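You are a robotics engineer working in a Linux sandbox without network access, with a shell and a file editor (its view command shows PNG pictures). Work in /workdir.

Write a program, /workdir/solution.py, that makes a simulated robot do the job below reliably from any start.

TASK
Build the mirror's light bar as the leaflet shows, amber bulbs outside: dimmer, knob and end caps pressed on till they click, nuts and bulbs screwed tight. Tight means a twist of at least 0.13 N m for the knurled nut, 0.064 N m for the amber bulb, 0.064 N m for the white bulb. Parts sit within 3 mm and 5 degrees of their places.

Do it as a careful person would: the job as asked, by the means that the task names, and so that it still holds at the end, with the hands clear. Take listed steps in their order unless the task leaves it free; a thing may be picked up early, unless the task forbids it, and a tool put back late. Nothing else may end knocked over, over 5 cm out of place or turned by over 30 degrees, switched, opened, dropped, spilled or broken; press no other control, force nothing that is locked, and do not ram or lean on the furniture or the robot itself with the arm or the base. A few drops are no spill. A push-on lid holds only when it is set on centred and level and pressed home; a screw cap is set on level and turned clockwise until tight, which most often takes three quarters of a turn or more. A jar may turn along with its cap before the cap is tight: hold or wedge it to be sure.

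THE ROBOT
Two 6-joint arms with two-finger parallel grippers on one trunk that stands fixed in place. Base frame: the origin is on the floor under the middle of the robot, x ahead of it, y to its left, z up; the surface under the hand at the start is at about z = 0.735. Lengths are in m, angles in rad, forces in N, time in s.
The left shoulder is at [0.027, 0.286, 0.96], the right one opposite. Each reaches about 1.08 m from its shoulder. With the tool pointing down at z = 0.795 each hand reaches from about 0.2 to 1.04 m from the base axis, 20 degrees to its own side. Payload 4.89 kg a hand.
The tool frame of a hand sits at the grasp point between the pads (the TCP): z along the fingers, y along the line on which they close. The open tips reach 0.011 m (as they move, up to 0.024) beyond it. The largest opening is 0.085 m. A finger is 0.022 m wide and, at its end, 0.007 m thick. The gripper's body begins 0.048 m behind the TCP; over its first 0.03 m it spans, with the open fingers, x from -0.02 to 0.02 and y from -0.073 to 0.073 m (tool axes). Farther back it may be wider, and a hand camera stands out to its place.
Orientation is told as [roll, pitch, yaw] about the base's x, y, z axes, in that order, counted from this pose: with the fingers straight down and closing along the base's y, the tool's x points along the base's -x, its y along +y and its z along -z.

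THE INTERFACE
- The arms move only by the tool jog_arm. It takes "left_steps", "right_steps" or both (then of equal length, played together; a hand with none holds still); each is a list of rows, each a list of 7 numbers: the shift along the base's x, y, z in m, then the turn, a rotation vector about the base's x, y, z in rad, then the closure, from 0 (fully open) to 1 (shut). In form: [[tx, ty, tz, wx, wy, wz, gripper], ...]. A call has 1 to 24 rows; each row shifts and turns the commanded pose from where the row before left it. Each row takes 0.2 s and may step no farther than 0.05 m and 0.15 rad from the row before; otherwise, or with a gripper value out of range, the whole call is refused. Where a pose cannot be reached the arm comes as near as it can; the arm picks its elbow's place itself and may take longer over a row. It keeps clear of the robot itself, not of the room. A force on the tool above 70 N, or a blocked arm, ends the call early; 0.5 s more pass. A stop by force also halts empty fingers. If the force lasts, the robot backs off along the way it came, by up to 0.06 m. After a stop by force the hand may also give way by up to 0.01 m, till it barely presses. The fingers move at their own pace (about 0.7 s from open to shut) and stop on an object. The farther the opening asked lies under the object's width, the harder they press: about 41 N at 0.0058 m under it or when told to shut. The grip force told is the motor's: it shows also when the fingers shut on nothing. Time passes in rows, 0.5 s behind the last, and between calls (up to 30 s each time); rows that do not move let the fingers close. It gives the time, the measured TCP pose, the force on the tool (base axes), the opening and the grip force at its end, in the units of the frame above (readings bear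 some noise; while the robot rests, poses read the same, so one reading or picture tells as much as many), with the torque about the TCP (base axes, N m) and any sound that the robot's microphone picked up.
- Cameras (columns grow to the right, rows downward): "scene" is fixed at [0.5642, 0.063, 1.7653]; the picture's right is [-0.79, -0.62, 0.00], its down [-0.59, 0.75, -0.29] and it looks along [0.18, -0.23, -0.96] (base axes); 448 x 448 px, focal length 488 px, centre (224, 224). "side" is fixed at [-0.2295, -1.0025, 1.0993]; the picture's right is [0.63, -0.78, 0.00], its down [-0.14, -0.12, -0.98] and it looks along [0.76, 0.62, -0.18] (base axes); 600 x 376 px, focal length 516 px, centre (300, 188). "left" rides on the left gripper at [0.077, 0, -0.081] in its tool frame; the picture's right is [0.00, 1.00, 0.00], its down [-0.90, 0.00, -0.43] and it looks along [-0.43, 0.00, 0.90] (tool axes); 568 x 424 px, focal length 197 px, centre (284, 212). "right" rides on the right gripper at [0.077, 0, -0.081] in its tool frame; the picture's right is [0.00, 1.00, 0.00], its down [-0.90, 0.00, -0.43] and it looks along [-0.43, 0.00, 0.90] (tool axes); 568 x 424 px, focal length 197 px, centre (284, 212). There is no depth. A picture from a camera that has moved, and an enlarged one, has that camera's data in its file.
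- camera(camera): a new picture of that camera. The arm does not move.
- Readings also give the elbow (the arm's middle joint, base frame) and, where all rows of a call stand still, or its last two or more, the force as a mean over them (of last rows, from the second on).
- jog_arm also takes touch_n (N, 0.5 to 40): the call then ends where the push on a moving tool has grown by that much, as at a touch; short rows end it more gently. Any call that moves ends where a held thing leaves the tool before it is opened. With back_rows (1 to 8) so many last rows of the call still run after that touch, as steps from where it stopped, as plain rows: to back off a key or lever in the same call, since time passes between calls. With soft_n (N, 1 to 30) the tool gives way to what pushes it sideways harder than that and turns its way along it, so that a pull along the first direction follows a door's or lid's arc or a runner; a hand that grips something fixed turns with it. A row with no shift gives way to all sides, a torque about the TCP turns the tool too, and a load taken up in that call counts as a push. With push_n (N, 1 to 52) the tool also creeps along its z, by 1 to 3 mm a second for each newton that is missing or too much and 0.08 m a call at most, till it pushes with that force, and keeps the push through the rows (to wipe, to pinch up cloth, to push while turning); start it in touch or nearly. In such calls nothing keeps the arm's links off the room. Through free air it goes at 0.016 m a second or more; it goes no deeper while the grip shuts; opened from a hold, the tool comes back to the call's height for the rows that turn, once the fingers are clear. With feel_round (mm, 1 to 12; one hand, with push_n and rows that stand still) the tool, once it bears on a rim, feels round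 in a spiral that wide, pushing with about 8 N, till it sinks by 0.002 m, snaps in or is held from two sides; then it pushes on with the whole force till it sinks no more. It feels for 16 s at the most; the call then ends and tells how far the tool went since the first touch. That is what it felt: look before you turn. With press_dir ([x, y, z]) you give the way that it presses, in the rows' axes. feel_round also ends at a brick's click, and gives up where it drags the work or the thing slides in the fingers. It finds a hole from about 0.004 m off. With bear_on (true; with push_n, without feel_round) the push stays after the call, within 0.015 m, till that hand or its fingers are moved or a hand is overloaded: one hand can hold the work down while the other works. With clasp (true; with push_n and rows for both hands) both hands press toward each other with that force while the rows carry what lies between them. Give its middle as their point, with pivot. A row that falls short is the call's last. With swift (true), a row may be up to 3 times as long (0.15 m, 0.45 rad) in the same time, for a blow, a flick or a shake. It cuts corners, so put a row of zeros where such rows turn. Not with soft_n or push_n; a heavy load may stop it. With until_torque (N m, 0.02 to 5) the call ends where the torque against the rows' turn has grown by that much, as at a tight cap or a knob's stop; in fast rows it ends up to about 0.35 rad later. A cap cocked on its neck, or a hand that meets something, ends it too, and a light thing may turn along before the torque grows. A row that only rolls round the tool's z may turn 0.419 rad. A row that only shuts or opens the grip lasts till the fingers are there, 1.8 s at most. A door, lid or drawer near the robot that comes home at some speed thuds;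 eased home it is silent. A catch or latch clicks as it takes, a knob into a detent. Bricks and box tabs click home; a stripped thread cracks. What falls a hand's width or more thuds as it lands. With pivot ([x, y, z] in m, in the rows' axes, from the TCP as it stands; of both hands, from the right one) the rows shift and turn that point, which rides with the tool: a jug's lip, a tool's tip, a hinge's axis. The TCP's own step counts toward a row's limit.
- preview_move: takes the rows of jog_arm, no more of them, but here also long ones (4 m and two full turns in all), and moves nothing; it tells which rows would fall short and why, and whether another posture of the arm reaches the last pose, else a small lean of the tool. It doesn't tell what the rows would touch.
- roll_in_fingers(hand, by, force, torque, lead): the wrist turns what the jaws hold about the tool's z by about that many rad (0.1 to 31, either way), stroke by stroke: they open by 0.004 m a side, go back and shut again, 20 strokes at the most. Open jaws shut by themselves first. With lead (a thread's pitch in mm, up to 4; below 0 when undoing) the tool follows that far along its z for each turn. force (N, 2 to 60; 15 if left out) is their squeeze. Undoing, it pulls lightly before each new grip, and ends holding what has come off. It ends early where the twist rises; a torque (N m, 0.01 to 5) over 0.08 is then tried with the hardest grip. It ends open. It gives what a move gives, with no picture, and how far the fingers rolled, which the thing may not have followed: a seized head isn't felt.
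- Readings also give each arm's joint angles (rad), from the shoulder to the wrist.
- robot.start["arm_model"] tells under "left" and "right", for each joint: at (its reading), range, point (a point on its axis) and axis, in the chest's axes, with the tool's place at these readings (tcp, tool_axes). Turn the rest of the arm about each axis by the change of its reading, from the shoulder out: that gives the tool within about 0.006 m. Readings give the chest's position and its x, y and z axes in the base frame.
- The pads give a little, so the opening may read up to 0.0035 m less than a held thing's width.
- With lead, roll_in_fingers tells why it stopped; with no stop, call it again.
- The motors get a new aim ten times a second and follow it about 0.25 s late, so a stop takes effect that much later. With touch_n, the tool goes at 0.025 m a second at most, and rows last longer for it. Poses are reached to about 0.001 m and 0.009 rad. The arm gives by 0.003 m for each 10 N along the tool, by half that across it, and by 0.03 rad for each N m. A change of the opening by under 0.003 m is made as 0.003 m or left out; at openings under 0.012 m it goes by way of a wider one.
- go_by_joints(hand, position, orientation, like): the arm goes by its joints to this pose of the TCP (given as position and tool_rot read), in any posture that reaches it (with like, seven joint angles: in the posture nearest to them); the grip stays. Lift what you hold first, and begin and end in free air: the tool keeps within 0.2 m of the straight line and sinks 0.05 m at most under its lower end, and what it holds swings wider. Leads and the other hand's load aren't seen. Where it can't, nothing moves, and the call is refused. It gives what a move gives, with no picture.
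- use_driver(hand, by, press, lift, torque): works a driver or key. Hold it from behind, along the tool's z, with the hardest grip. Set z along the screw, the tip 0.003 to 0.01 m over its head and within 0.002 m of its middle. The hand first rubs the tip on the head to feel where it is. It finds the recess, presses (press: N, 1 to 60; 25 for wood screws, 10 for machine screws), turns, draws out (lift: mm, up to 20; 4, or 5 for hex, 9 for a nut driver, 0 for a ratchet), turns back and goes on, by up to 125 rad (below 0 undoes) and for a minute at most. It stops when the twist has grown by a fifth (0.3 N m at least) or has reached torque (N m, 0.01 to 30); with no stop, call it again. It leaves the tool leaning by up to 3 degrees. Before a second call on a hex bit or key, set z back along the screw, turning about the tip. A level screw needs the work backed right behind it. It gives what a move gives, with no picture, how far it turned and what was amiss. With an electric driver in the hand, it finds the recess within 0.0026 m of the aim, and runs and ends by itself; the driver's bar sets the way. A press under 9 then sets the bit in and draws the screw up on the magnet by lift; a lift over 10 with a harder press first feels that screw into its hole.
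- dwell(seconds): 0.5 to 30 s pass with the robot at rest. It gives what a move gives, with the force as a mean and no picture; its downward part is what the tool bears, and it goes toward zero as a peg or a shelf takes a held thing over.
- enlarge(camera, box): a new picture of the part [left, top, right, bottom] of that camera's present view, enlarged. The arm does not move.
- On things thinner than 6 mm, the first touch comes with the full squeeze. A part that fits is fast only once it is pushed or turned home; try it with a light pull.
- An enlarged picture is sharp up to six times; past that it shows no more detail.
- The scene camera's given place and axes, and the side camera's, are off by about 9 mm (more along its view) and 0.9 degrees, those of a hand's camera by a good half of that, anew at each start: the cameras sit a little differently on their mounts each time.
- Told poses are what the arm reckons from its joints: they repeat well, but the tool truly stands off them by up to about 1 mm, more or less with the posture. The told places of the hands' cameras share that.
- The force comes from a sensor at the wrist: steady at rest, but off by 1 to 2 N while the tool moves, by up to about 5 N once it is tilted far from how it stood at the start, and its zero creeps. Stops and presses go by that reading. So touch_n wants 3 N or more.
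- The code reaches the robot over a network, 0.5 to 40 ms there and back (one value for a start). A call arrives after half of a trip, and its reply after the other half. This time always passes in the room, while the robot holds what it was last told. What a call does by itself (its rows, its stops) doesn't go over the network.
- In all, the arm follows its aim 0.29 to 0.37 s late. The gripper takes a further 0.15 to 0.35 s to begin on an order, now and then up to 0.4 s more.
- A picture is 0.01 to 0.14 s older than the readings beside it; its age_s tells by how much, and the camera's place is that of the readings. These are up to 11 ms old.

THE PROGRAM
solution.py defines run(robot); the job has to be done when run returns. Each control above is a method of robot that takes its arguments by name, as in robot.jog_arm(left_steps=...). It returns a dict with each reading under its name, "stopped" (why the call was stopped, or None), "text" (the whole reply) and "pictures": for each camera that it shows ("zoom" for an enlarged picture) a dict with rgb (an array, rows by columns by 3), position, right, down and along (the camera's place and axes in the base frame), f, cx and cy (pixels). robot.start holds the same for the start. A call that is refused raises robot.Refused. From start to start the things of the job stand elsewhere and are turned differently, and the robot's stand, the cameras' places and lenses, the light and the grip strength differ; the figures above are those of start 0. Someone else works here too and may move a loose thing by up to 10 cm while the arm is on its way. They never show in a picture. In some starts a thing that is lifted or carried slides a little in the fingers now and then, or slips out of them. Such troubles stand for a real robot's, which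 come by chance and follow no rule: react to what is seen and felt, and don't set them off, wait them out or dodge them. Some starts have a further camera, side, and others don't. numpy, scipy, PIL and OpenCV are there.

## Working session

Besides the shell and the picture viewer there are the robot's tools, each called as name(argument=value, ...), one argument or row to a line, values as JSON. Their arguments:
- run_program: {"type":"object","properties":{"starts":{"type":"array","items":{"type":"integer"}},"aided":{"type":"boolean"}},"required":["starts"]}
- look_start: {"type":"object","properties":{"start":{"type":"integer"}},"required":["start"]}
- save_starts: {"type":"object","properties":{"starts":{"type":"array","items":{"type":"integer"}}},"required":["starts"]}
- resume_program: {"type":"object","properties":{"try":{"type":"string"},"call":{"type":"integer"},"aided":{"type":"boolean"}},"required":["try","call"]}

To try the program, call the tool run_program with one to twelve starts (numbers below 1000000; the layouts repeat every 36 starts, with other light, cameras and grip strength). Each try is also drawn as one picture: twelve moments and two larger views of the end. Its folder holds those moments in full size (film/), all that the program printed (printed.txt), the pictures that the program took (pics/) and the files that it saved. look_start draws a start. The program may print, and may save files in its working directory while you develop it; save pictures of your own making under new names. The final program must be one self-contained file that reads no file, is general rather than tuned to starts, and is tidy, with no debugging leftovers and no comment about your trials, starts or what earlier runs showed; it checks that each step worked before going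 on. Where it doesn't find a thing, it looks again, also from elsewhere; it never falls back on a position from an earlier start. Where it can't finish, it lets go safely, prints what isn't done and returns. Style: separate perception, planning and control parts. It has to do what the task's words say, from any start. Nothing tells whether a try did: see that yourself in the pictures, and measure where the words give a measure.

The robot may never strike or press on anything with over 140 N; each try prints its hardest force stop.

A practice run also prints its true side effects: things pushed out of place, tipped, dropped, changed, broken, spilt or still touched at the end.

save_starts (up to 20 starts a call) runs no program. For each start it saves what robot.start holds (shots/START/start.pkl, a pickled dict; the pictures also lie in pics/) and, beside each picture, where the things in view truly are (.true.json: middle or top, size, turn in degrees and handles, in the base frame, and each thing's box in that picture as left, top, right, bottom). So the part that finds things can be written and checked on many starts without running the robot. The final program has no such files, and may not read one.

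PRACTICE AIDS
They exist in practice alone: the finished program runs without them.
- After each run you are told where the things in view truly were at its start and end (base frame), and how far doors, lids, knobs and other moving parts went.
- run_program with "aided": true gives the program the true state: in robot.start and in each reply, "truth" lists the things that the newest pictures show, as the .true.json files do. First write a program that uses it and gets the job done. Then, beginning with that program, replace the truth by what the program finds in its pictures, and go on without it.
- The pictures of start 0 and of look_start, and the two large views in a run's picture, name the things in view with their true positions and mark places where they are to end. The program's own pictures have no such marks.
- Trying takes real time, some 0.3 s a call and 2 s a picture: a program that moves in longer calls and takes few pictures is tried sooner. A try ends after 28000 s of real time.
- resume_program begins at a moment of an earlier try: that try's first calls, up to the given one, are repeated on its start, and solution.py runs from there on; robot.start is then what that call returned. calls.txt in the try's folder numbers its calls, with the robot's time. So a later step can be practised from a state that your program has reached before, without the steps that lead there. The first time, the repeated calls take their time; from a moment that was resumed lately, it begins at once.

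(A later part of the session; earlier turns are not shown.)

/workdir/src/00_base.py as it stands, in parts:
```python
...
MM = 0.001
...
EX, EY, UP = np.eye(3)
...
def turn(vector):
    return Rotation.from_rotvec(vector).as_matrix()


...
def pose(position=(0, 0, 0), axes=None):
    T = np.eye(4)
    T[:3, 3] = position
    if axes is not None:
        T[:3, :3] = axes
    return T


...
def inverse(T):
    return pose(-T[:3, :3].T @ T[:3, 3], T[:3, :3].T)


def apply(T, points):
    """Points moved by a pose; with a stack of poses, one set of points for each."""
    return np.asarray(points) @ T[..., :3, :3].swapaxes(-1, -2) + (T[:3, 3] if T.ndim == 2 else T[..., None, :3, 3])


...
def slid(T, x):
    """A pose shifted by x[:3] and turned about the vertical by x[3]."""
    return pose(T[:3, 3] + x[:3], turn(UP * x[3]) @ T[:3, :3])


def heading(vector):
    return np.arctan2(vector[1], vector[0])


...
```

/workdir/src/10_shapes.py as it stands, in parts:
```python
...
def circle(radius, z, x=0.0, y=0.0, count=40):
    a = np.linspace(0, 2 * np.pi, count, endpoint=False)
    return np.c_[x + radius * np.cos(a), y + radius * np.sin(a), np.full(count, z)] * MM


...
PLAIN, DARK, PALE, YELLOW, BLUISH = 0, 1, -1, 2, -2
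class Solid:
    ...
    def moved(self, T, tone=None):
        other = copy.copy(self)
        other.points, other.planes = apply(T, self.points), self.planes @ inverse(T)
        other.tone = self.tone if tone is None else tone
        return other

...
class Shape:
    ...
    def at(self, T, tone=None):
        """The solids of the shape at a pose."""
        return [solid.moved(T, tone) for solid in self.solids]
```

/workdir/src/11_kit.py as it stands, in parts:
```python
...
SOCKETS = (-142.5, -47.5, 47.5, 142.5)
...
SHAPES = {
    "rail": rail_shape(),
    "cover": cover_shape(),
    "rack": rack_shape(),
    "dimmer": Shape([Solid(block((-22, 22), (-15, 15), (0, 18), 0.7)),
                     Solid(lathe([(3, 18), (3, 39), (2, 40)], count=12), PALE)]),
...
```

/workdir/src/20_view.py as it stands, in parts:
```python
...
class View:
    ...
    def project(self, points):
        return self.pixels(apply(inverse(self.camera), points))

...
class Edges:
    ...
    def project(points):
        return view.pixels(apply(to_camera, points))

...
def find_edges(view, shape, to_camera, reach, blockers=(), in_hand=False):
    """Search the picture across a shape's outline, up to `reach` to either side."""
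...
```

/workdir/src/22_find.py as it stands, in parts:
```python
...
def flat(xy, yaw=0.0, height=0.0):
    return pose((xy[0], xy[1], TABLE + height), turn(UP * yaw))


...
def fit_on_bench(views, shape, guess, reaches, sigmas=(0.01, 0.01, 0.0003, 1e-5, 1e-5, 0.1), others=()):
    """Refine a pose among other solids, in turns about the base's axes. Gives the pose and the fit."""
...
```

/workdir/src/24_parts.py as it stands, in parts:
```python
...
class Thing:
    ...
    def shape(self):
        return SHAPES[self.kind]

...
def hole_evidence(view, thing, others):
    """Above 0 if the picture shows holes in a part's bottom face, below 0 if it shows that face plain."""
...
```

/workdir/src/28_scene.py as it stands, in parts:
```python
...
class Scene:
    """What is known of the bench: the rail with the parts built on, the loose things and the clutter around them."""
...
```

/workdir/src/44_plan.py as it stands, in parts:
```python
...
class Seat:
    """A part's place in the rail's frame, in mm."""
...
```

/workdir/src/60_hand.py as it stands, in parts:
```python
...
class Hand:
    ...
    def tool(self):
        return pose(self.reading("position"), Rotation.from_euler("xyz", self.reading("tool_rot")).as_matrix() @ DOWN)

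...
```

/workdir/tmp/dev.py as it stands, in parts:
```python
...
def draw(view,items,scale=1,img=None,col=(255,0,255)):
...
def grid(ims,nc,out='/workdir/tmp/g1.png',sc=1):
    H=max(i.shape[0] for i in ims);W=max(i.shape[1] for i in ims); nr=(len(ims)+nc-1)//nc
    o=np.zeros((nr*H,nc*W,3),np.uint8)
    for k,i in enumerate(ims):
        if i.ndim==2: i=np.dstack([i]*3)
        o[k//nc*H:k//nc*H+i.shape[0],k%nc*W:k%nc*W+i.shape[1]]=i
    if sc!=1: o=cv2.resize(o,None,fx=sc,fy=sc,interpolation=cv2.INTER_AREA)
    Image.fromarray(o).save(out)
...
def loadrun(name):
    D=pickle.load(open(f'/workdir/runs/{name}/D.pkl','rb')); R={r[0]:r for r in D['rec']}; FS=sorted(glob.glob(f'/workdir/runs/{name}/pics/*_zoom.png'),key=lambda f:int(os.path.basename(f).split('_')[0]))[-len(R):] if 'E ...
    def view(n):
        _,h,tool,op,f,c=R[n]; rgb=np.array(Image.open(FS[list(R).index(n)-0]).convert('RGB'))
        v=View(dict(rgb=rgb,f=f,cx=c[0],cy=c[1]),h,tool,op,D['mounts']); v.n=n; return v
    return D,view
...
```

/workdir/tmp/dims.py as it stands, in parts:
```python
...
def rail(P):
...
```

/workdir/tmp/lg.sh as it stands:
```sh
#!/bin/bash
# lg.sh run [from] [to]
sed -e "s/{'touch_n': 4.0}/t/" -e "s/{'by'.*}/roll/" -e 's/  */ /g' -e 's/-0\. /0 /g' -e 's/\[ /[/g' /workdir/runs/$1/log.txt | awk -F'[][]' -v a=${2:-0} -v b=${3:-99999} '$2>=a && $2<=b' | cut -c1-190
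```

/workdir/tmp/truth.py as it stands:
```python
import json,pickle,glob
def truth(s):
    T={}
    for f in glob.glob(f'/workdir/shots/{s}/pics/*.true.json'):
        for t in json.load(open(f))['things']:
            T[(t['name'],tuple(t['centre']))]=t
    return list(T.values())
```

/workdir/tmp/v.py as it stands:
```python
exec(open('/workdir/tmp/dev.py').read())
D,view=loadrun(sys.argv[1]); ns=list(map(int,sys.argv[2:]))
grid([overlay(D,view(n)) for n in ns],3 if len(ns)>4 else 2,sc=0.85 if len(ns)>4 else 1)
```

View /workdir/tmp/g1.png

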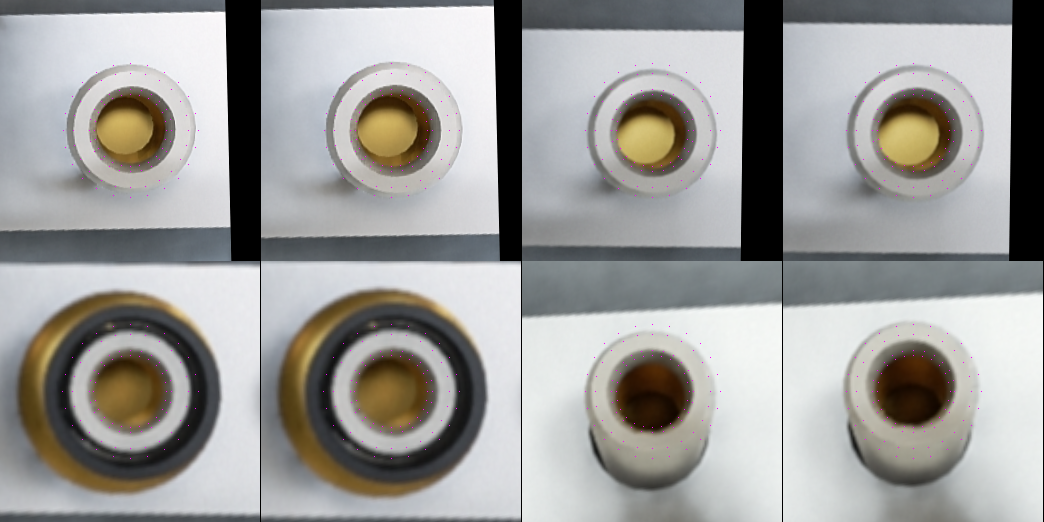

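```bash
cd /workdir; for r in 021_start0 022_start1; do tmp/lg.sh $r | awk '/MOVE.*bulb/{p=1} p' | grep -E "MOVE|roll|seated|inserted|grip err" | cut -c1-150; done
cat > tmp/k2.py <<'E'
exec(open('/workdir/tmp/dev.py').read())
D,view=loadrun('022_start4'); ims=[]
for n in (570,572,574,576):
    v=view(n); rail=[e for e in D['ev'] if e[1]==n and e[0]=='rail'][-1][2]
    T=rail@Seat('white bulb',-47.5,110).pose
    im=draw(v,[(SHAPES['white bulb'],T)],scale=2); c=(v.project(T[:3,3])*2).astype(int)
    ims.append(im[max(c[1]-130,0):c[1]+130,max(c[0]-130,0):c[0]+130])
grid(ims,4)
E
python3 tmp/k2.py
```

```text
[435] MOVE 850s amber bulb left at [0.791, 0.099] tilt 37,41 cost 1.4 -> the amber bulb at +142 mm
[441] grip err [-0.5 -0.1 0.1 0.1 0.1 -0.1]
[449] inserted True [-0.3 -0.3 9.3 -0.2 -0.4 0.1]
[456] grip err [-0.1 -0.2 0. -0.1 -0.1 0 ]
[458] r roll z 121.2 F [-0.5 0.8 -0.5] op 0.0644 fingers rolled=18.151 strokes=7
[459] r roll z 121.8 F [-0.1 0.6 -0.1] op 0.0648 the twist at the wrist rose to the torque asked for fingers rolled=0.489 strokes=2
[462] MOVE 962s white bulb right at [0.911, -0.015] tilt 30,44 cost 1.8 -> the white bulb at -48 mm
[465] MOVE 965s white bulb right at [0.91, -0.016] tilt 30,44 cost 1.7 -> the white bulb at -48 mm
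[469] grip err [0.3 0.3 0.4 0.5 0. 0.2]
[477] inserted True [-0.2 0.4 9.7 -0.2 -0.3 0.1]
[482] grip err [0. -0.4 -0.3 -0.1 -0.2 0.1]
[484] r roll z 119.8 F [-0.4 0.7 -0.1] op 0.0644 fingers rolled=18.326 strokes=7
[485] r roll z 120.6 F [-0.3 0.8 -0.3] op 0.0644 the twist at the wrist rose to the torque asked for fingers rolled=0.314 strokes=2
[488] MOVE 1079s white bulb left at [0.665, 0.087] tilt 28,57 cost 2.6 -> the white bulb at +48 mm
[492] MOVE 1085s white bulb left at [0.664, 0.089] tilt 28,56 cost 2.2 -> the white bulb at +48 mm
[496] grip err [0. 0.2 -0.2 0 0. 0. ]
[503] inserted True [-0.1 0.4 9.4 -0.4 -0.3 -0.1]
[510] grip err [-0.2 0.2 -0.1 0. 0 -0.2]
[512] r roll z 120.1 F [-0.1 1.5 0.2] op 0.0644 fingers rolled=18.326 strokes=7
[513] r roll z 120.4 F [0. 1.1 0.2] op 0.0644 the twist at the wrist rose to the torque asked for fingers rolled=0.314 strokes=2
[516] MOVE 1196s amber bulb right at [0.753, -0.038] tilt 12,62 cost 1.4 -> the amber bulb at -142 mm
[521] grip err [-0.3 -0.6 -0.6 0. 0.2 0. ]
[528] inserted True [0. 0.4 10.3 -0.1 -0.5 -0.3]
[533] grip err [-0.6 -0.3 -0.2 0.1 -0.2 0. ]
[535] r roll z 120.5 F [0.1 1.2 -0.1] op 0.0636 fingers rolled=18.5 strokes=7
[536] r roll z 121.3 F [0. 1.2 0.1] op 0.0644 the twist at the wrist rose to the torque asked for fingers rolled=0.017 strokes=2
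[534] MOVE 956s amber bulb left at [0.755, 0.218] tilt 37,41 cost 0.9 -> the amber bulb at +142 mm
[540] grip err [-0.1 0 0.1 0.3 0 0.2]
[547] inserted True [0.3 -0.1 9.4 0.3 0.1 -0.1]
[555] grip err [0.1 -0.3 -0.1 0.1 0.3 -0.1]
[557] r roll z 119.1 F [0.2 0.9 -0.7] op 0.0643 fingers rolled=17.977 strokes=7
[558] r roll z 119.6 F [0.5 0.5 -0.3] op 0.0652 the twist at the wrist rose to the torque asked for fingers rolled=0.663 strokes=2
[561] seated? [0. 0.1 0.7 0. 0 0. ] 1.00
[561] MOVE 1064s white bulb right at [0.911, 0.065] tilt 30,72 cost 3.9 -> the white bulb at -48 mm
[566] grip err [0.3 -0.5 0.1 0.3 0. 0 ]
[574] inserted True [-0.6 0 9.5 -0.1 -0.3 -0.2]
[579] grip err [-0.2 0.1 0.2 0.1 0 -0.1]
[581] r roll z 121.4 F [0.4 0.6 -0.5] op 0.064 fingers rolled=18.326 strokes=7
[582] r roll z 122.6 F [0.7 0.5 -0.5] op 0.0643 the twist at the wrist rose to the torque asked for fingers rolled=0.314 strokes=2
[585] seated? [-1. -0.2 3.7 0. 0. 0. ] 0.90
[587] seated? [-1.1 -0.3 3.9 0. 0.1 0. ] 0.90
[589] seated? [0.1 -0.1 2.2 0. 0.1 0. ] 0.85
[589] MOVE 1168s white bulb left at [0.614, 0.216] tilt 37,40 cost 0.9 -> the white bulb at +48 mm
[595] grip err [-0.1 0.5 0.4 -0.1 -0.1 0. ]
[603] inserted True [-0.2 0.9 10.8 0.2 0.2 0.2]
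[611] grip err [-0.4 0.4 0.1 0 0.1 0.1]
[613] r roll z 121.5 F [0.7 0.6 -0.3] op 0.0652 fingers rolled=18.151 strokes=7
[614] r roll z 122.3 F [0. 0.8 -0.1] op 0.0643 the twist at the wrist rose to the torque asked for fingers rolled=0.489 strokes=2
[617] seated? [0.2 0.3 0.3 0. 0 0 ] 0.94
[617] MOVE 1285s amber bulb left at [1.017, 0.167] tilt 25,25 cost 3.0 -> [0.68, -0.096]
[624] grip err [0.1 0.7 -0.8 0.3 0. -0.1]
[632] MOVE 1302s amber bulb right at [0.68, -0.1] tilt 37,38 cost 0.8 -> the amber bulb at -142 mm
[639] grip err [0. 0.3 0.3 0. 0. 0.1]
[647] inserted True [0.2 -0.5 9.9 -0.4 -0.5 0.1]
[652] grip err [0.3 0.2 0.6 0.1 -0.1 -0.2]
[654] r roll z 121.2 F [0.9 0.7 0. ] op 0.0648 fingers rolled=18.326 strokes=7
[655] r roll z 121.6 F [0.3 0.9 0.1] op 0.0648 the twist at the wrist rose to the torque asked for fingers rolled=0.314 strokes=2
[658] seated? [-0.2 -0.8 0.5 0. 0. 0. ] 1.00
```

View /workdir/tmp/g1.png

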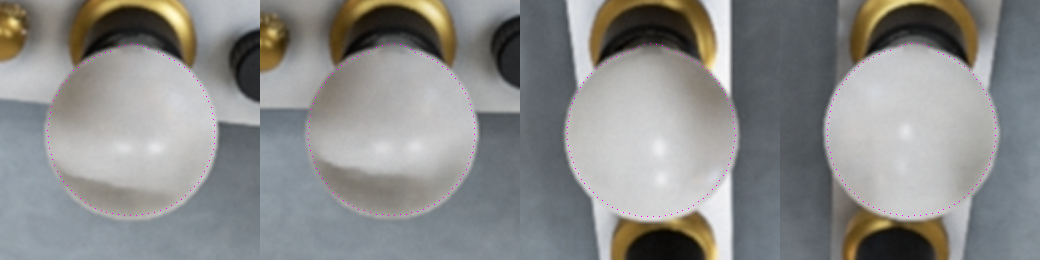

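```bash
cd /workdir; tmp/lg.sh 022_start1 40 70 | grep -vE "feel|eased"; tmp/lg.sh 022_start1 404 409;  tmp/lg.sh 022_start1 451 456; grep -h SURVEY runs/022_start3/log.txt | cut -c1-260; python3 tmp/v.py 022_start1 69 408; ls runs/022_start1
```

```text
[40] rail True [0 0. 0.] 0.0 sup 0.89 n 6299 [0.03 0.06]
[40] SURVEY 144s [0.8049, -0.1601] 90.0 19 19 cov:0.89 rac:0.98 kno:0.99 sle:0.97 cap:0.95 cap:0.95 sle:0.91 sle:0.90 nut:0.89 nut:0.89 whi:0.87 whi:0.81 ros:0.77 ros:0.75 sle:0.74 amb:0.73 
[40] MOVE 147s dimmer right at [0.724, -0.024] tilt 0,0 cost 4.9 -> [0.65, -0.04]
[43] part dimmer [0.4 -0.2 0 0. 0 0.5] merit 0.67 sup 0.90
[45] r t z 31.9 F [0.2 -0.2 0.1] op 0.0584 
[45] grip err [-0.1 0.1 0.3 0.2 -0.3 -0.1]
[46] opening 0.0 force 25.3
[49] held dimmer fit [-0.2 0 0.2 -0.1 -0.1 0.1] sup 0.85 n 75 spread [0.5 0.3 0.6 0.5 0.9 0.4]
[51] r t z 31.9 F [-0.3 0.4 0.6] op 0.044 TOUCH stopped in row 5 (right hand)=the force on the tool changed by as much as was asked; the commanded pose now lies on the row's line, as far alo
[53] MOVE 166s dimmer right at [0.656, -0.046] tilt 45,45 cost 3.4 -> [0.656, -0.046]
[56] part dimmer [0.6 -0.5 -0.1 0. 0. -0.4] merit 0.63 sup 0.85
[58] r t z 24.8 F [0. -0.3 -1. ] op 0.058 
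[58] grip err [0.4 -0.6 -0.3 0.1 0.1 -0.1]
[59] opening 0.0 force 25.5
[62] held dimmer fit [-0.1 -0.2 0.4 0. 1.1 -0.1] sup 0.58 n 66 spread [0.5 0.2 0.7 0.5 0.6 0.4]
[64] r t z 26.9 F [3.3 1.4 0.5] op 0.044 TOUCH stopped in row 5 (right hand)=the force on the tool changed by as much as was asked; the commanded pose now lies on the row's line, as far alon
[66] MOVE 179s dimmer right at [0.656, -0.046] tilt 0,0 cost 0.0 -> the dimmer at +0 mm
[69] part dimmer [0. 0. 0. 0. 0. 0.] merit 0.00 sup 0.85
[69] SETBACK the dimmer is not where it was
[404] rail True [0.2 0. 0.1] -0.28 sup 0.95 n 241 [0.16 0.14]
[404] seated? [-0.3 -0.3 0.4 0.2 0. 0. ] 0.88
[404] MOVE 799s rosette right at [0.602, 0.036] tilt 0,0 cost 0.1 -> the rosette at +48 mm
[408] part rosette [3.5 1.4 0. 0. 0 0.1] merit 0.00 sup 0.04
[408] SETBACK the rosette is not where it was
[451] rail True [0. -0.1 -0.2] 0.02 sup 0.86 n 3390 [0.04 0.06]
[451] SURVEY 866s [0.8054, -0.1595] 89.7 9 9 rac:0.98 sle:0.97 whi:0.89 sle:0.88 sle:0.86 whi:0.81 sle:0.76 amb:0.73 amb:0.72 ros:0.69
[451] MOVE 866s rosette right at [0.673, -0.028] tilt 0,0 cost 0.0 -> the rosette at +48 mm
[454] part rosette [0.9 -0.3 0. 0. 0 1.6] merit 0.63 sup 0.89
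[456] r t z 23.4 F [0.6 0.1 -0.4] op 0.0604 
[456] feel err [-0.9 -0.2 -0.4 -0.1 -0.1 -0.1]
[456] grip err [-0.9 -0.2 -0.4 -0.1 -0.1 -0.1]
[40] SURVEY 142s [0.7333, -0.2892] 91.2 19 19 cov:0.93 rac:0.95 sle:0.98 sle:0.98 sle:0.96 cap:0.95 sle:0.92 nut:0.80 amb:0.80 kno:0.79 ros:0.78 ros:0.77 ros:0.74 ros:0.73 dim:0.72 amb:0.70 nut:0.70 whi:0.70 cap:0.69 whi:0.66
[248] SURVEY 574s [0.7312, -0.2902] 91.0 13 13 rac:0.95 sle:0.99 sle:0.98 sle:0.94 cap:0.94 whi:0.91 whi:0.81 ros:0.79 ros:0.79 ros:0.78 sle:0.77 ros:0.76 amb:0.75 amb:0.69
[305] SURVEY 656s [0.7313, -0.2901] 91.0 13 12 rac:0.93 sle:0.98 sle:0.97 sle:0.95 cap:0.93 sle:0.87 amb:0.82 ros:0.78 ros:0.73 whi:0.73 amb:0.73 ros:0.73 ros:0.69
D.pkl
calls.txt
film
film.png
log.txt
pics
printed.txt
solution.py
```

View /workdir/tmp/g1.png

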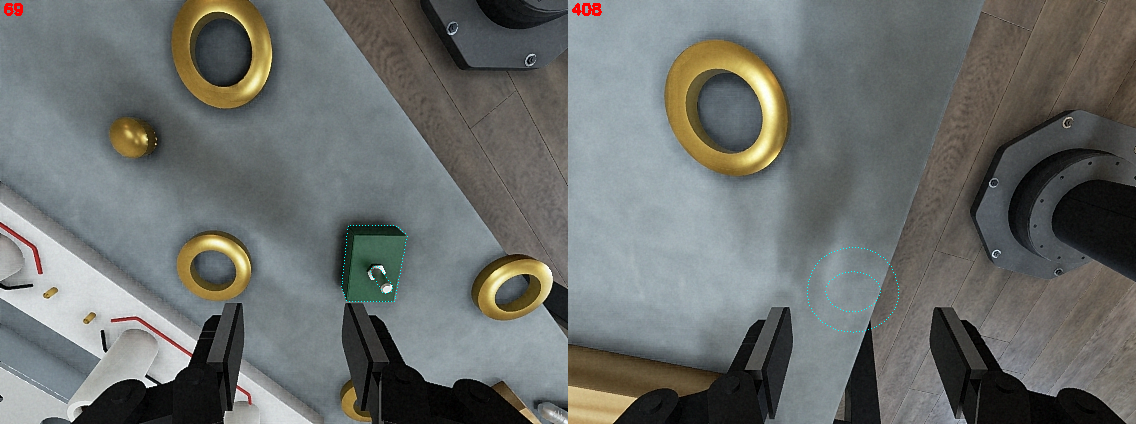

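```bash
cd /workdir; tmp/lg.sh 022_start2 | grep -E "MOVE|held|inserted|SETBACK|left the" | sed -e 's/spread.*//' | cut -c1-120; tmp/lg.sh 022_start2 83 104 | grep -E "feel err|seated"
```

```text
[40] MOVE 144s dimmer right at [0.671, -0.457] tilt 37,53 cost 3.4 -> [0.602, -0.258]
[49] held dimmer fit [-2. -0.1 2.6 0 0.9 0 ] sup 0.81 n 83 
[53] MOVE 167s dimmer right at [0.602, -0.258] tilt 0,0 cost 0.0 -> the dimmer at +0 mm
[62] held dimmer fit [-0.7 -0.1 0.7 0 1. 0 ] sup 0.69 n 78 
[68] inserted True [0.5 -0.1 0.2 0.3 -0.2 -0.3]
[72] MOVE 192s cover right at [0.895, -0.15] tilt 12,12 cost 0.1 -> the cover at +0 mm
[81] held cover fit [0.1 -0.2 0.5 0. 0. 0.1] sup 0.75 n 129 
[94] inserted False [3. 4.9 3.4 -0.1 0 0. ]
[97] held cover fit [0.2 0 2.1 0.1 -1.6 0.1] sup 0.64 n 112 
[100] inserted True [0.2 0.2 1.4 0.3 0.1 -0.3]
[104] MOVE 259s nut right at [0.689, -0.186] tilt 0,0 cost 0.1 -> the nut at +95 mm
[113] held nut fit [-0.7 0.1 1.2 0. -2.7 0 ] sup 0.86 n 32 
[113] SETBACK the rail is not where it was
[116] held nut fit [-0.6 0.1 1.2 0. -2.6 0 ] sup 1.00 n 37 
[160] MOVE 338s nut right at [0.852, -0.043] tilt 0,0 cost 0.2 -> the nut at +95 mm
[169] held nut fit [-0.2 -0.2 0.3 0 -0.9 0 ] sup 0.88 n 37 
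[172] inserted True [0.4 -0.4 4.1 0.1 -0.1 -0.1]
[178] MOVE 464s nut right at [0.615, -0.34] tilt 0,0 cost 0.0 -> the nut at -95 mm
[187] held nut fit [-0.7 -0.2 1. 0. -2.5 0 ] sup 0.82 n 36 
[190] inserted True [-0.1 -0.3 4.7 0.1 -0.1 0. ]
[196] MOVE 587s cap right at [0.863, -0.388] tilt 37,53 cost 5.7 -> [0.672, -0.204]
[206] held cap fit [-0.8 -0.1 0.5 0. 1.3 -0.1] sup 1.00 n 104 
[210] MOVE 601s cap left at [0.871, 0.077] tilt 0,0 cost 1.4 -> the cap at +198 mm
[215] MOVE 610s cap left at [0.871, 0.077] tilt 37,53 cost 8.8 -> [0.604, 0.272]
[217] MOVE 614s cap left at [0.871, 0.077] tilt 0,0 cost 1.4 -> the cap at +198 mm
[219] MOVE 619s cap left at [0.871, 0.077] tilt 37,53 cost 8.8 -> [0.604, 0.272]
[221] MOVE 622s cap left at [0.871, 0.076] tilt 0,0 cost 1.4 -> the cap at +198 mm
[223] MOVE 628s cap left at [0.871, 0.076] tilt 37,53 cost 8.8 -> [0.604, 0.272]
[225] MOVE 632s cap left at [0.871, 0.076] tilt 0,0 cost 1.4 -> the cap at +198 mm
[227] MOVE 637s cap left at [0.871, 0.076] tilt 37,53 cost 8.8 -> [0.604, 0.272]
[229] MOVE 640s cap left at [0.871, 0.075] tilt 0,0 cost 1.4 -> the cap at +198 mm
[237] held cap fit [-0.1 0.1 0. 0.1 -0.2 -0.1] sup 0.94 n 91 
[246] inserted True [0.3 -0.7 -1.5 0 0.1 -0.1]
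[250] MOVE 660s cap right at [0.672, -0.204] tilt 0,0 cost 1.2 -> the cap at -198 mm
[260] held cap fit [-0.5 0.2 0.6 -0.1 -1.4 0.1] sup 1.00 n 101 
[269] inserted True [0.4 0.3 -0.4 -0.1 0 0 ]
[273] MOVE 685s knob right at [0.639, -0.386] tilt 0,0 cost 0.0 -> the knob at +0 mm
[282] held knob fit [-1.2 0. 1.2 0 -1.2 0. ] sup 0.98 n 45 
[289] inserted True [1.5 -0.4 -7.1 0 0 0.1]
[293] MOVE 709s rosette right at [0.632, -0.017] tilt 0,0 cost 0.0 -> the rosette at +48 mm
[301] r {} z 106.3 F [-0.2 -0.7 0. ] op 0.0387 the held thing left the tool stopped in row 8 (right hand)=the held thing
[301] SETBACK the rosette is not between the fingers
[345] MOVE 773s rosette right at [0.707, -0.028] tilt 0,0 cost 0.1 -> the rosette at +48 mm
[354] held rosette fit [0.1 0. -0.4 0 0 0 ] sup 0.86 n 136 
[357] inserted True [-0.5 0 0.3 0.2 0 -0.3]
[361] MOVE 796s rosette left at [0.616, 0.064] tilt 0,0 cost 0.0 -> the rosette at +142 mm
[370] l {} z 129.5 F [0.4 0.4 -0.3] op 0.038 the held thing left the tool stopped in row 15 (left hand)=the held thing l
[370] SETBACK the rosette is not between the fingers
[415] MOVE 869s rosette right at [0.583, -0.099] tilt 0,0 cost 0.2 -> the rosette at -48 mm
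[424] held rosette fit [0.9 -0.4 -0.6 0.1 0.1 0 ] sup 0.79 n 126 
[427] inserted True [-0.7 0.2 0.3 0.3 0.1 0 ]
[431] MOVE 888s rosette right at [0.655, -0.112] tilt 0,0 cost 0.1 -> the rosette at -142 mm
[441] held rosette fit [0.3 0.3 -0.5 -0.1 0.1 0 ] sup 0.89 n 142 
[444] inserted True [0.8 -0.2 0.5 0.1 0. 0.1]
[448] SETBACK no way is found to bring the rosette at +142 mm
[84] feel err [0.7 -0.5 7.2 -0.1 0 0. ]
[100] feel err [0.2 0.1 4.4 0.3 0.1 -0.3]
[104] seated? [0.1 -0.8 -0.1 0. 0.1 -0.5] 0.99
```

```bash
cd /workdir; python3 tmp/v.py 022_start2 81 97 424 441
```

```text
(no output)
```

View /workdir/tmp/g1.png

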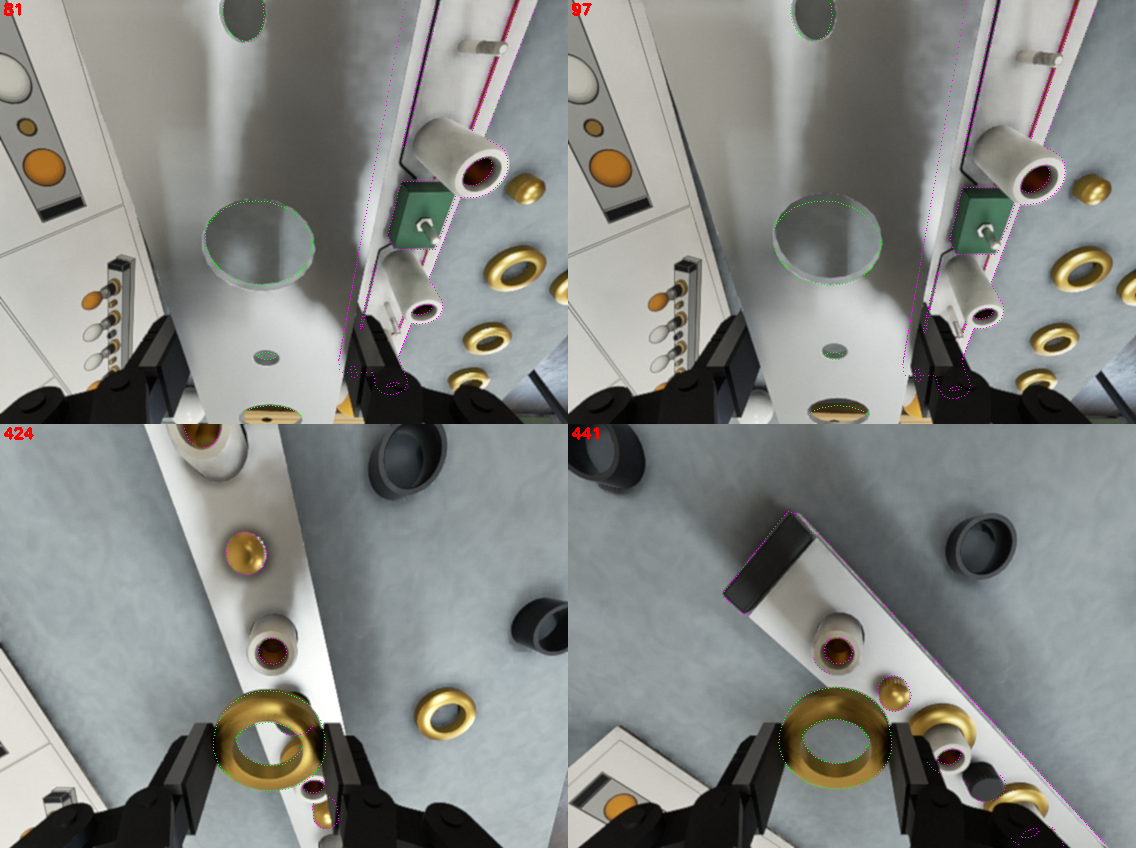

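```bash
cd /workdir; tmp/lg.sh 022_start2 210 231 | grep part | cut -c1-60; cat > tmp/k3.py <<'E'
exec(open('/workdir/tmp/dev.py').read())
D,view=loadrun('022_start2'); ims=[]
for e in D['ev']:
    if e[0]=='part' and 214<e[1]<222:
        v=view(e[1]); t=Thing(e[2],e[4]); over=Thing(t.kind,t.pose@pose(2*t.shape.middle,turn(EX*np.pi)))
        print(e[1],t.pose[2,2],hole_evidence(v,t,[]),hole_evidence(v,over,[]))
        im=draw(v,[(t.shape,t.pose)],scale=2); c=(v.project(t.middle)*2).astype(int)
        im=im[max(c[1]-150,0):c[1]+150,max(c[0]-150,0):c[0]+150]; ims.append((255*(im/255)**0.5).astype(np.uint8))
for run,n in (('022_start3',201),('022_start4',225),('022_start2',113)):
    D,view=loadrun(run); v=view(n); e=[e for e in D['ev'] if e[1]==n and e[0]=='rail'][-1]
    sc=Scene(); sc.rail=e[2]; sc.built=[Thing(*a) for a in e[3]]
    im=draw(v,[(sc.rail_shape,sc.rail)],scale=2)
    E=find_edges(v,sc.rail_shape,inverse(v.camera)@sc.rail,0.004)
    for q in E.found: cv2.circle(im,tuple(np.round((q+.5)*2-.5).astype(int)),1,(0,255,0),-1)
    c=(np.median(E.found,0)*2).astype(int); ims.append(im[max(c[1]-150,0):c[1]+150,max(c[0]-150,0):c[0]+150])
grid(ims,3)
E
python3 tmp/k3.py
```

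```text
[215] part cap [0.2 -0.6 -0.1 0 0 -0.5] merit 0.37 sup 0.54
[217] part cap [-0.1 0.6 -0.1 0. 0 -0.5] merit 0.57 sup 0.85
[219] part cap [-0.1 -0.6 -0.1 0 0 0.6] merit 0.43 sup 0.62
[221] part cap [-0.2 -0.6 -0.2 0. 0 0.5] merit 0.67 sup 1.00
[223] part cap [0 -0.1 -0.1 0 0 -0.6] merit 0.49 sup 0.70
[225] part cap [0. -0.4 -0.2 0. 0 -0.1] merit 0.66 sup 1.00
[227] part cap [-0.1 0.3 -0.1 0. 0 0.5] merit 0.47 sup 0.67
[229] part cap [0.2 -0.7 -0.1 0 0 -0.3] merit 0.74 sup 1.00
[231] part cap [0.1 0.2 -0.1 0 0 -0.2] merit 0.47 sup 0.72
215 0.9999999999999999 0.0 0.4057040214538574
217 -0.9999999999999999 -1.0 0.0
219 1.0000000000000002 0.0 0.4815959930419922
221 -1.0000000000000002 -1.0 0.0
```

View /workdir/tmp/g1.png

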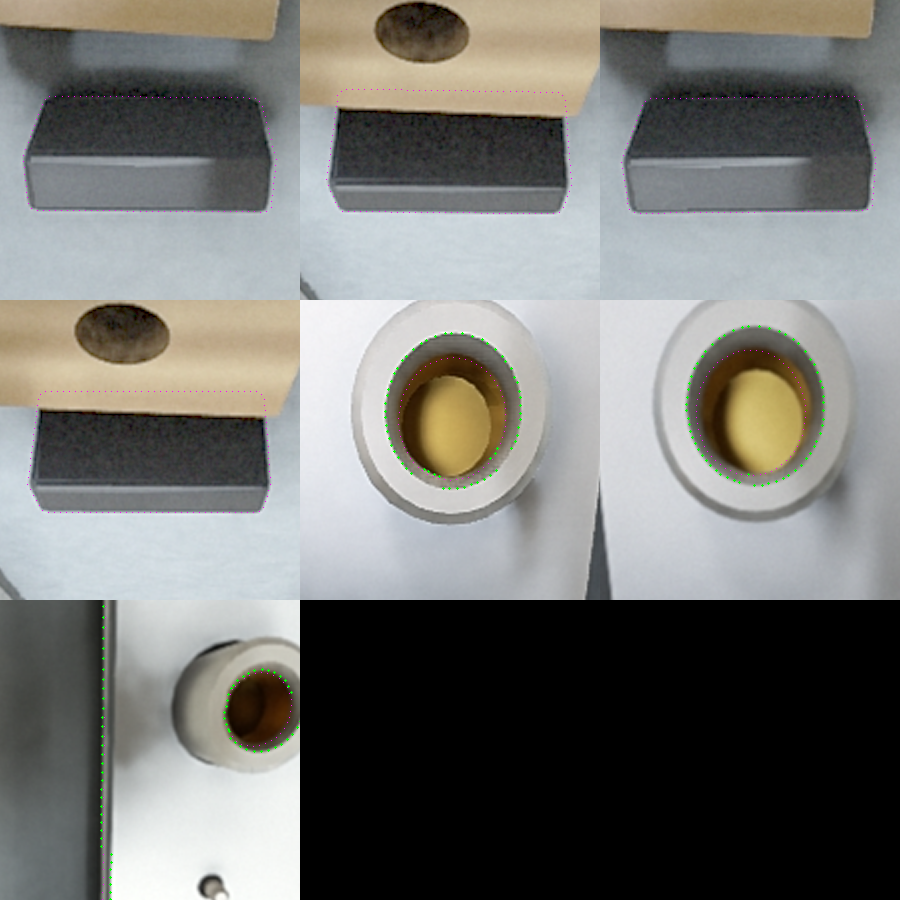

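```bash
cd /workdir; cat > tmp/k4.py <<'E'
exec(open('/workdir/tmp/dev.py').read())
cases=[]
for s in (1,2,3,4):
    D,view=loadrun(f'022_start{s}'); held={e[1]:e for e in D['ev'] if e[0]=='held'}
    for e in D['ev']:
        if e[0]=='rail' and e[1] in held: cases.append((s,view(e[1]),e,held[e[1]]))
print(len(cases))
def variant(tone,r0,r1,z1):
    sh=SHAPES['rail']
    for b,x in zip(sh.bores,SOCKETS): b.tone=tone; b.rims=[circle(r0,70,x),circle(r1,z1,x)]
for var in [(DARK,8.25,7.3,65),(YELLOW,8.25,7.3,65),(YELLOW,8.5,7.5,65),(YELLOW,8.5,7.5,66),(YELLOW,8.5,7.3,66),(YELLOW,8.7,7.7,66)]:
    variant(*var); R=[]
    rng=np.random.default_rng(0)
    for s,v,e,h in cases:
        sc=Scene(); sc.rail=e[2]; sc.built=[Thing(*a) for a in e[3]]
        others=[so.moved(v.tool,PLAIN) for so in SHAPES[h[2]].at(h[3])]
        P=[]
        for k in range(2):
            g=slid(flat(sc.rail[:2,3],heading(sc.rail[:,0])),np.r_[rng.normal(size=2)*0.001,0,rng.normal()*0.006])
            place,fit=fit_on_bench([v],sc.rail_shape,g,(4,2.5,1.5,1.2),(0.004,0.004,0.0005,1e-5,1e-5,0.03),others); P.append(place)
        x=np.clip(apply(inverse(sc.rail),v.tool[:3,3])[0],-.2,.2)
        R.append((fit.support,fit.count,np.linalg.norm(apply(P[0],(x,0,0))-apply(P[1],(x,0,0)))/MM,np.linalg.norm(apply(P[0],(x,0,0))-apply(sc.rail,(x,0,0)))/MM))
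    R=np.array(R); print(var,'sup mean',R[:,0].mean().round(3),'<.6:',(R[:,0]<.6).sum(),'rep',np.percentile(R[:,2],[50,90,100]).round(2),'dev',np.percentile(R[:,3],[50,90,100]).round(2),[(c[0],c[1].n,round(r[0],2),int(r[1])) for c,r in zip(cases,R) if r[0]<.6])
E
python3 tmp/k4.py 2>&1 | sed 's/np.float64//g'
```

```text
60
(1, 8.25, 7.3, 65) sup mean 0.767 <.6: 12 rep [0.02 1.06 3.39] dev [0.01 1.17 2.72] [(1, 257, (0.43), 34), (1, 315, (0.46), 35), (1, 495, (0.57), 82), (2, 113, (0.6), 86), (2, 260, (0.54), 47), (3, 160, (0.43), 35), (3, 201, (0.35), 30), (3, 314, (0.38), 32), (4, 150, (0.51), 43), (4, 225, (0.51), 44), (4, 281, (0.5), 43), (4, 436, (0.5), 26)]
(2, 8.25, 7.3, 65) sup mean 0.824 <.6: 7 rep [0.01 0.83 5.87] dev [0.09 0.62 2.73] [(1, 257, (0.43), 34), (1, 315, (0.53), 40), (1, 495, (0.59), 84), (3, 160, (0.25), 20), (3, 201, (0.51), 43), (3, 314, (0.43), 36), (4, 436, (0.5), 26)]
(2, 8.5, 7.5, 65) sup mean 0.838 <.6: 6 rep [0.01 0.36 5.13] dev [0.23 0.69 2.72] [(1, 257, (0.45), 37), (3, 160, (0.23), 19), (3, 201, (0.52), 44), (3, 314, (0.56), 48), (4, 281, (0.39), 35), (4, 436, (0.44), 24)]
(2, 8.5, 7.5, 66) sup mean 0.835 <.6: 6 rep [0.01 0.42 5.03] dev [0.29 0.84 2.72] [(1, 257, (0.43), 36), (3, 160, (0.24), 20), (3, 201, (0.5), 43), (3, 314, (0.59), 50), (4, 281, (0.4), 36), (4, 436, (0.43), 24)]
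(2, 8.5, 7.3, 66) sup mean 0.82 <.6: 7 rep [0.01 1.05 5.05] dev [0.22 0.79 2.75] [(1, 257, (0.44), 36), (1, 315, (0.56), 43), (3, 160, (0.27), 22), (3, 201, (0.5), 42), (3, 314, (0.39), 33), (4, 281, (0.4), 36), (4, 436, (0.43), 24)]
(2, 8.7, 7.7, 66) sup mean 0.801 <.6: 7 rep [0.02 0.58 4.75] dev [0.27 0.76 2.73] [(1, 257, (0.54), 44), (1, 315, (0.56), 45), (3, 160, (0.27), 23), (3, 201, (0.6), 53), (3, 314, (0.59), 51), (4, 281, (0.43), 40), (4, 436, (0.45), 25)]
```

```bash
cd /workdir; cat > tmp/k5.py <<'E'
exec(open('/workdir/tmp/dev.py').read())
sh=SHAPES['rail']
for b,x in zip(sh.bores,SOCKETS): b.tone=YELLOW; b.rims=[circle(8.5,70,x),circle(7.5,65,x)]
ims=[]
for run,n in (('022_start1',257),('022_start3',160),('022_start3',201),('022_start4',281)):
    D,v=loadrun(run); v=v(n); e=[e for e in D['ev'] if e[1]==n and e[0]=='rail'][-1]
    sc=Scene(); sc.rail=e[2]; sc.built=[Thing(*a) for a in e[3]]
    im=draw(v,[(sc.rail_shape,sc.rail)],scale=2)
    E=find_edges(v,sc.rail_shape,inverse(v.camera)@sc.rail,0.0025)
    for q in E.found: cv2.circle(im,tuple(np.round((q+.5)*2-.5).astype(int)),1,(0,255,0),-1)
    ims.append(im[50:560,430:800])
grid(ims,4,sc=0.8)
E
python3 tmp/k5.py
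```

```text
(no output)
```

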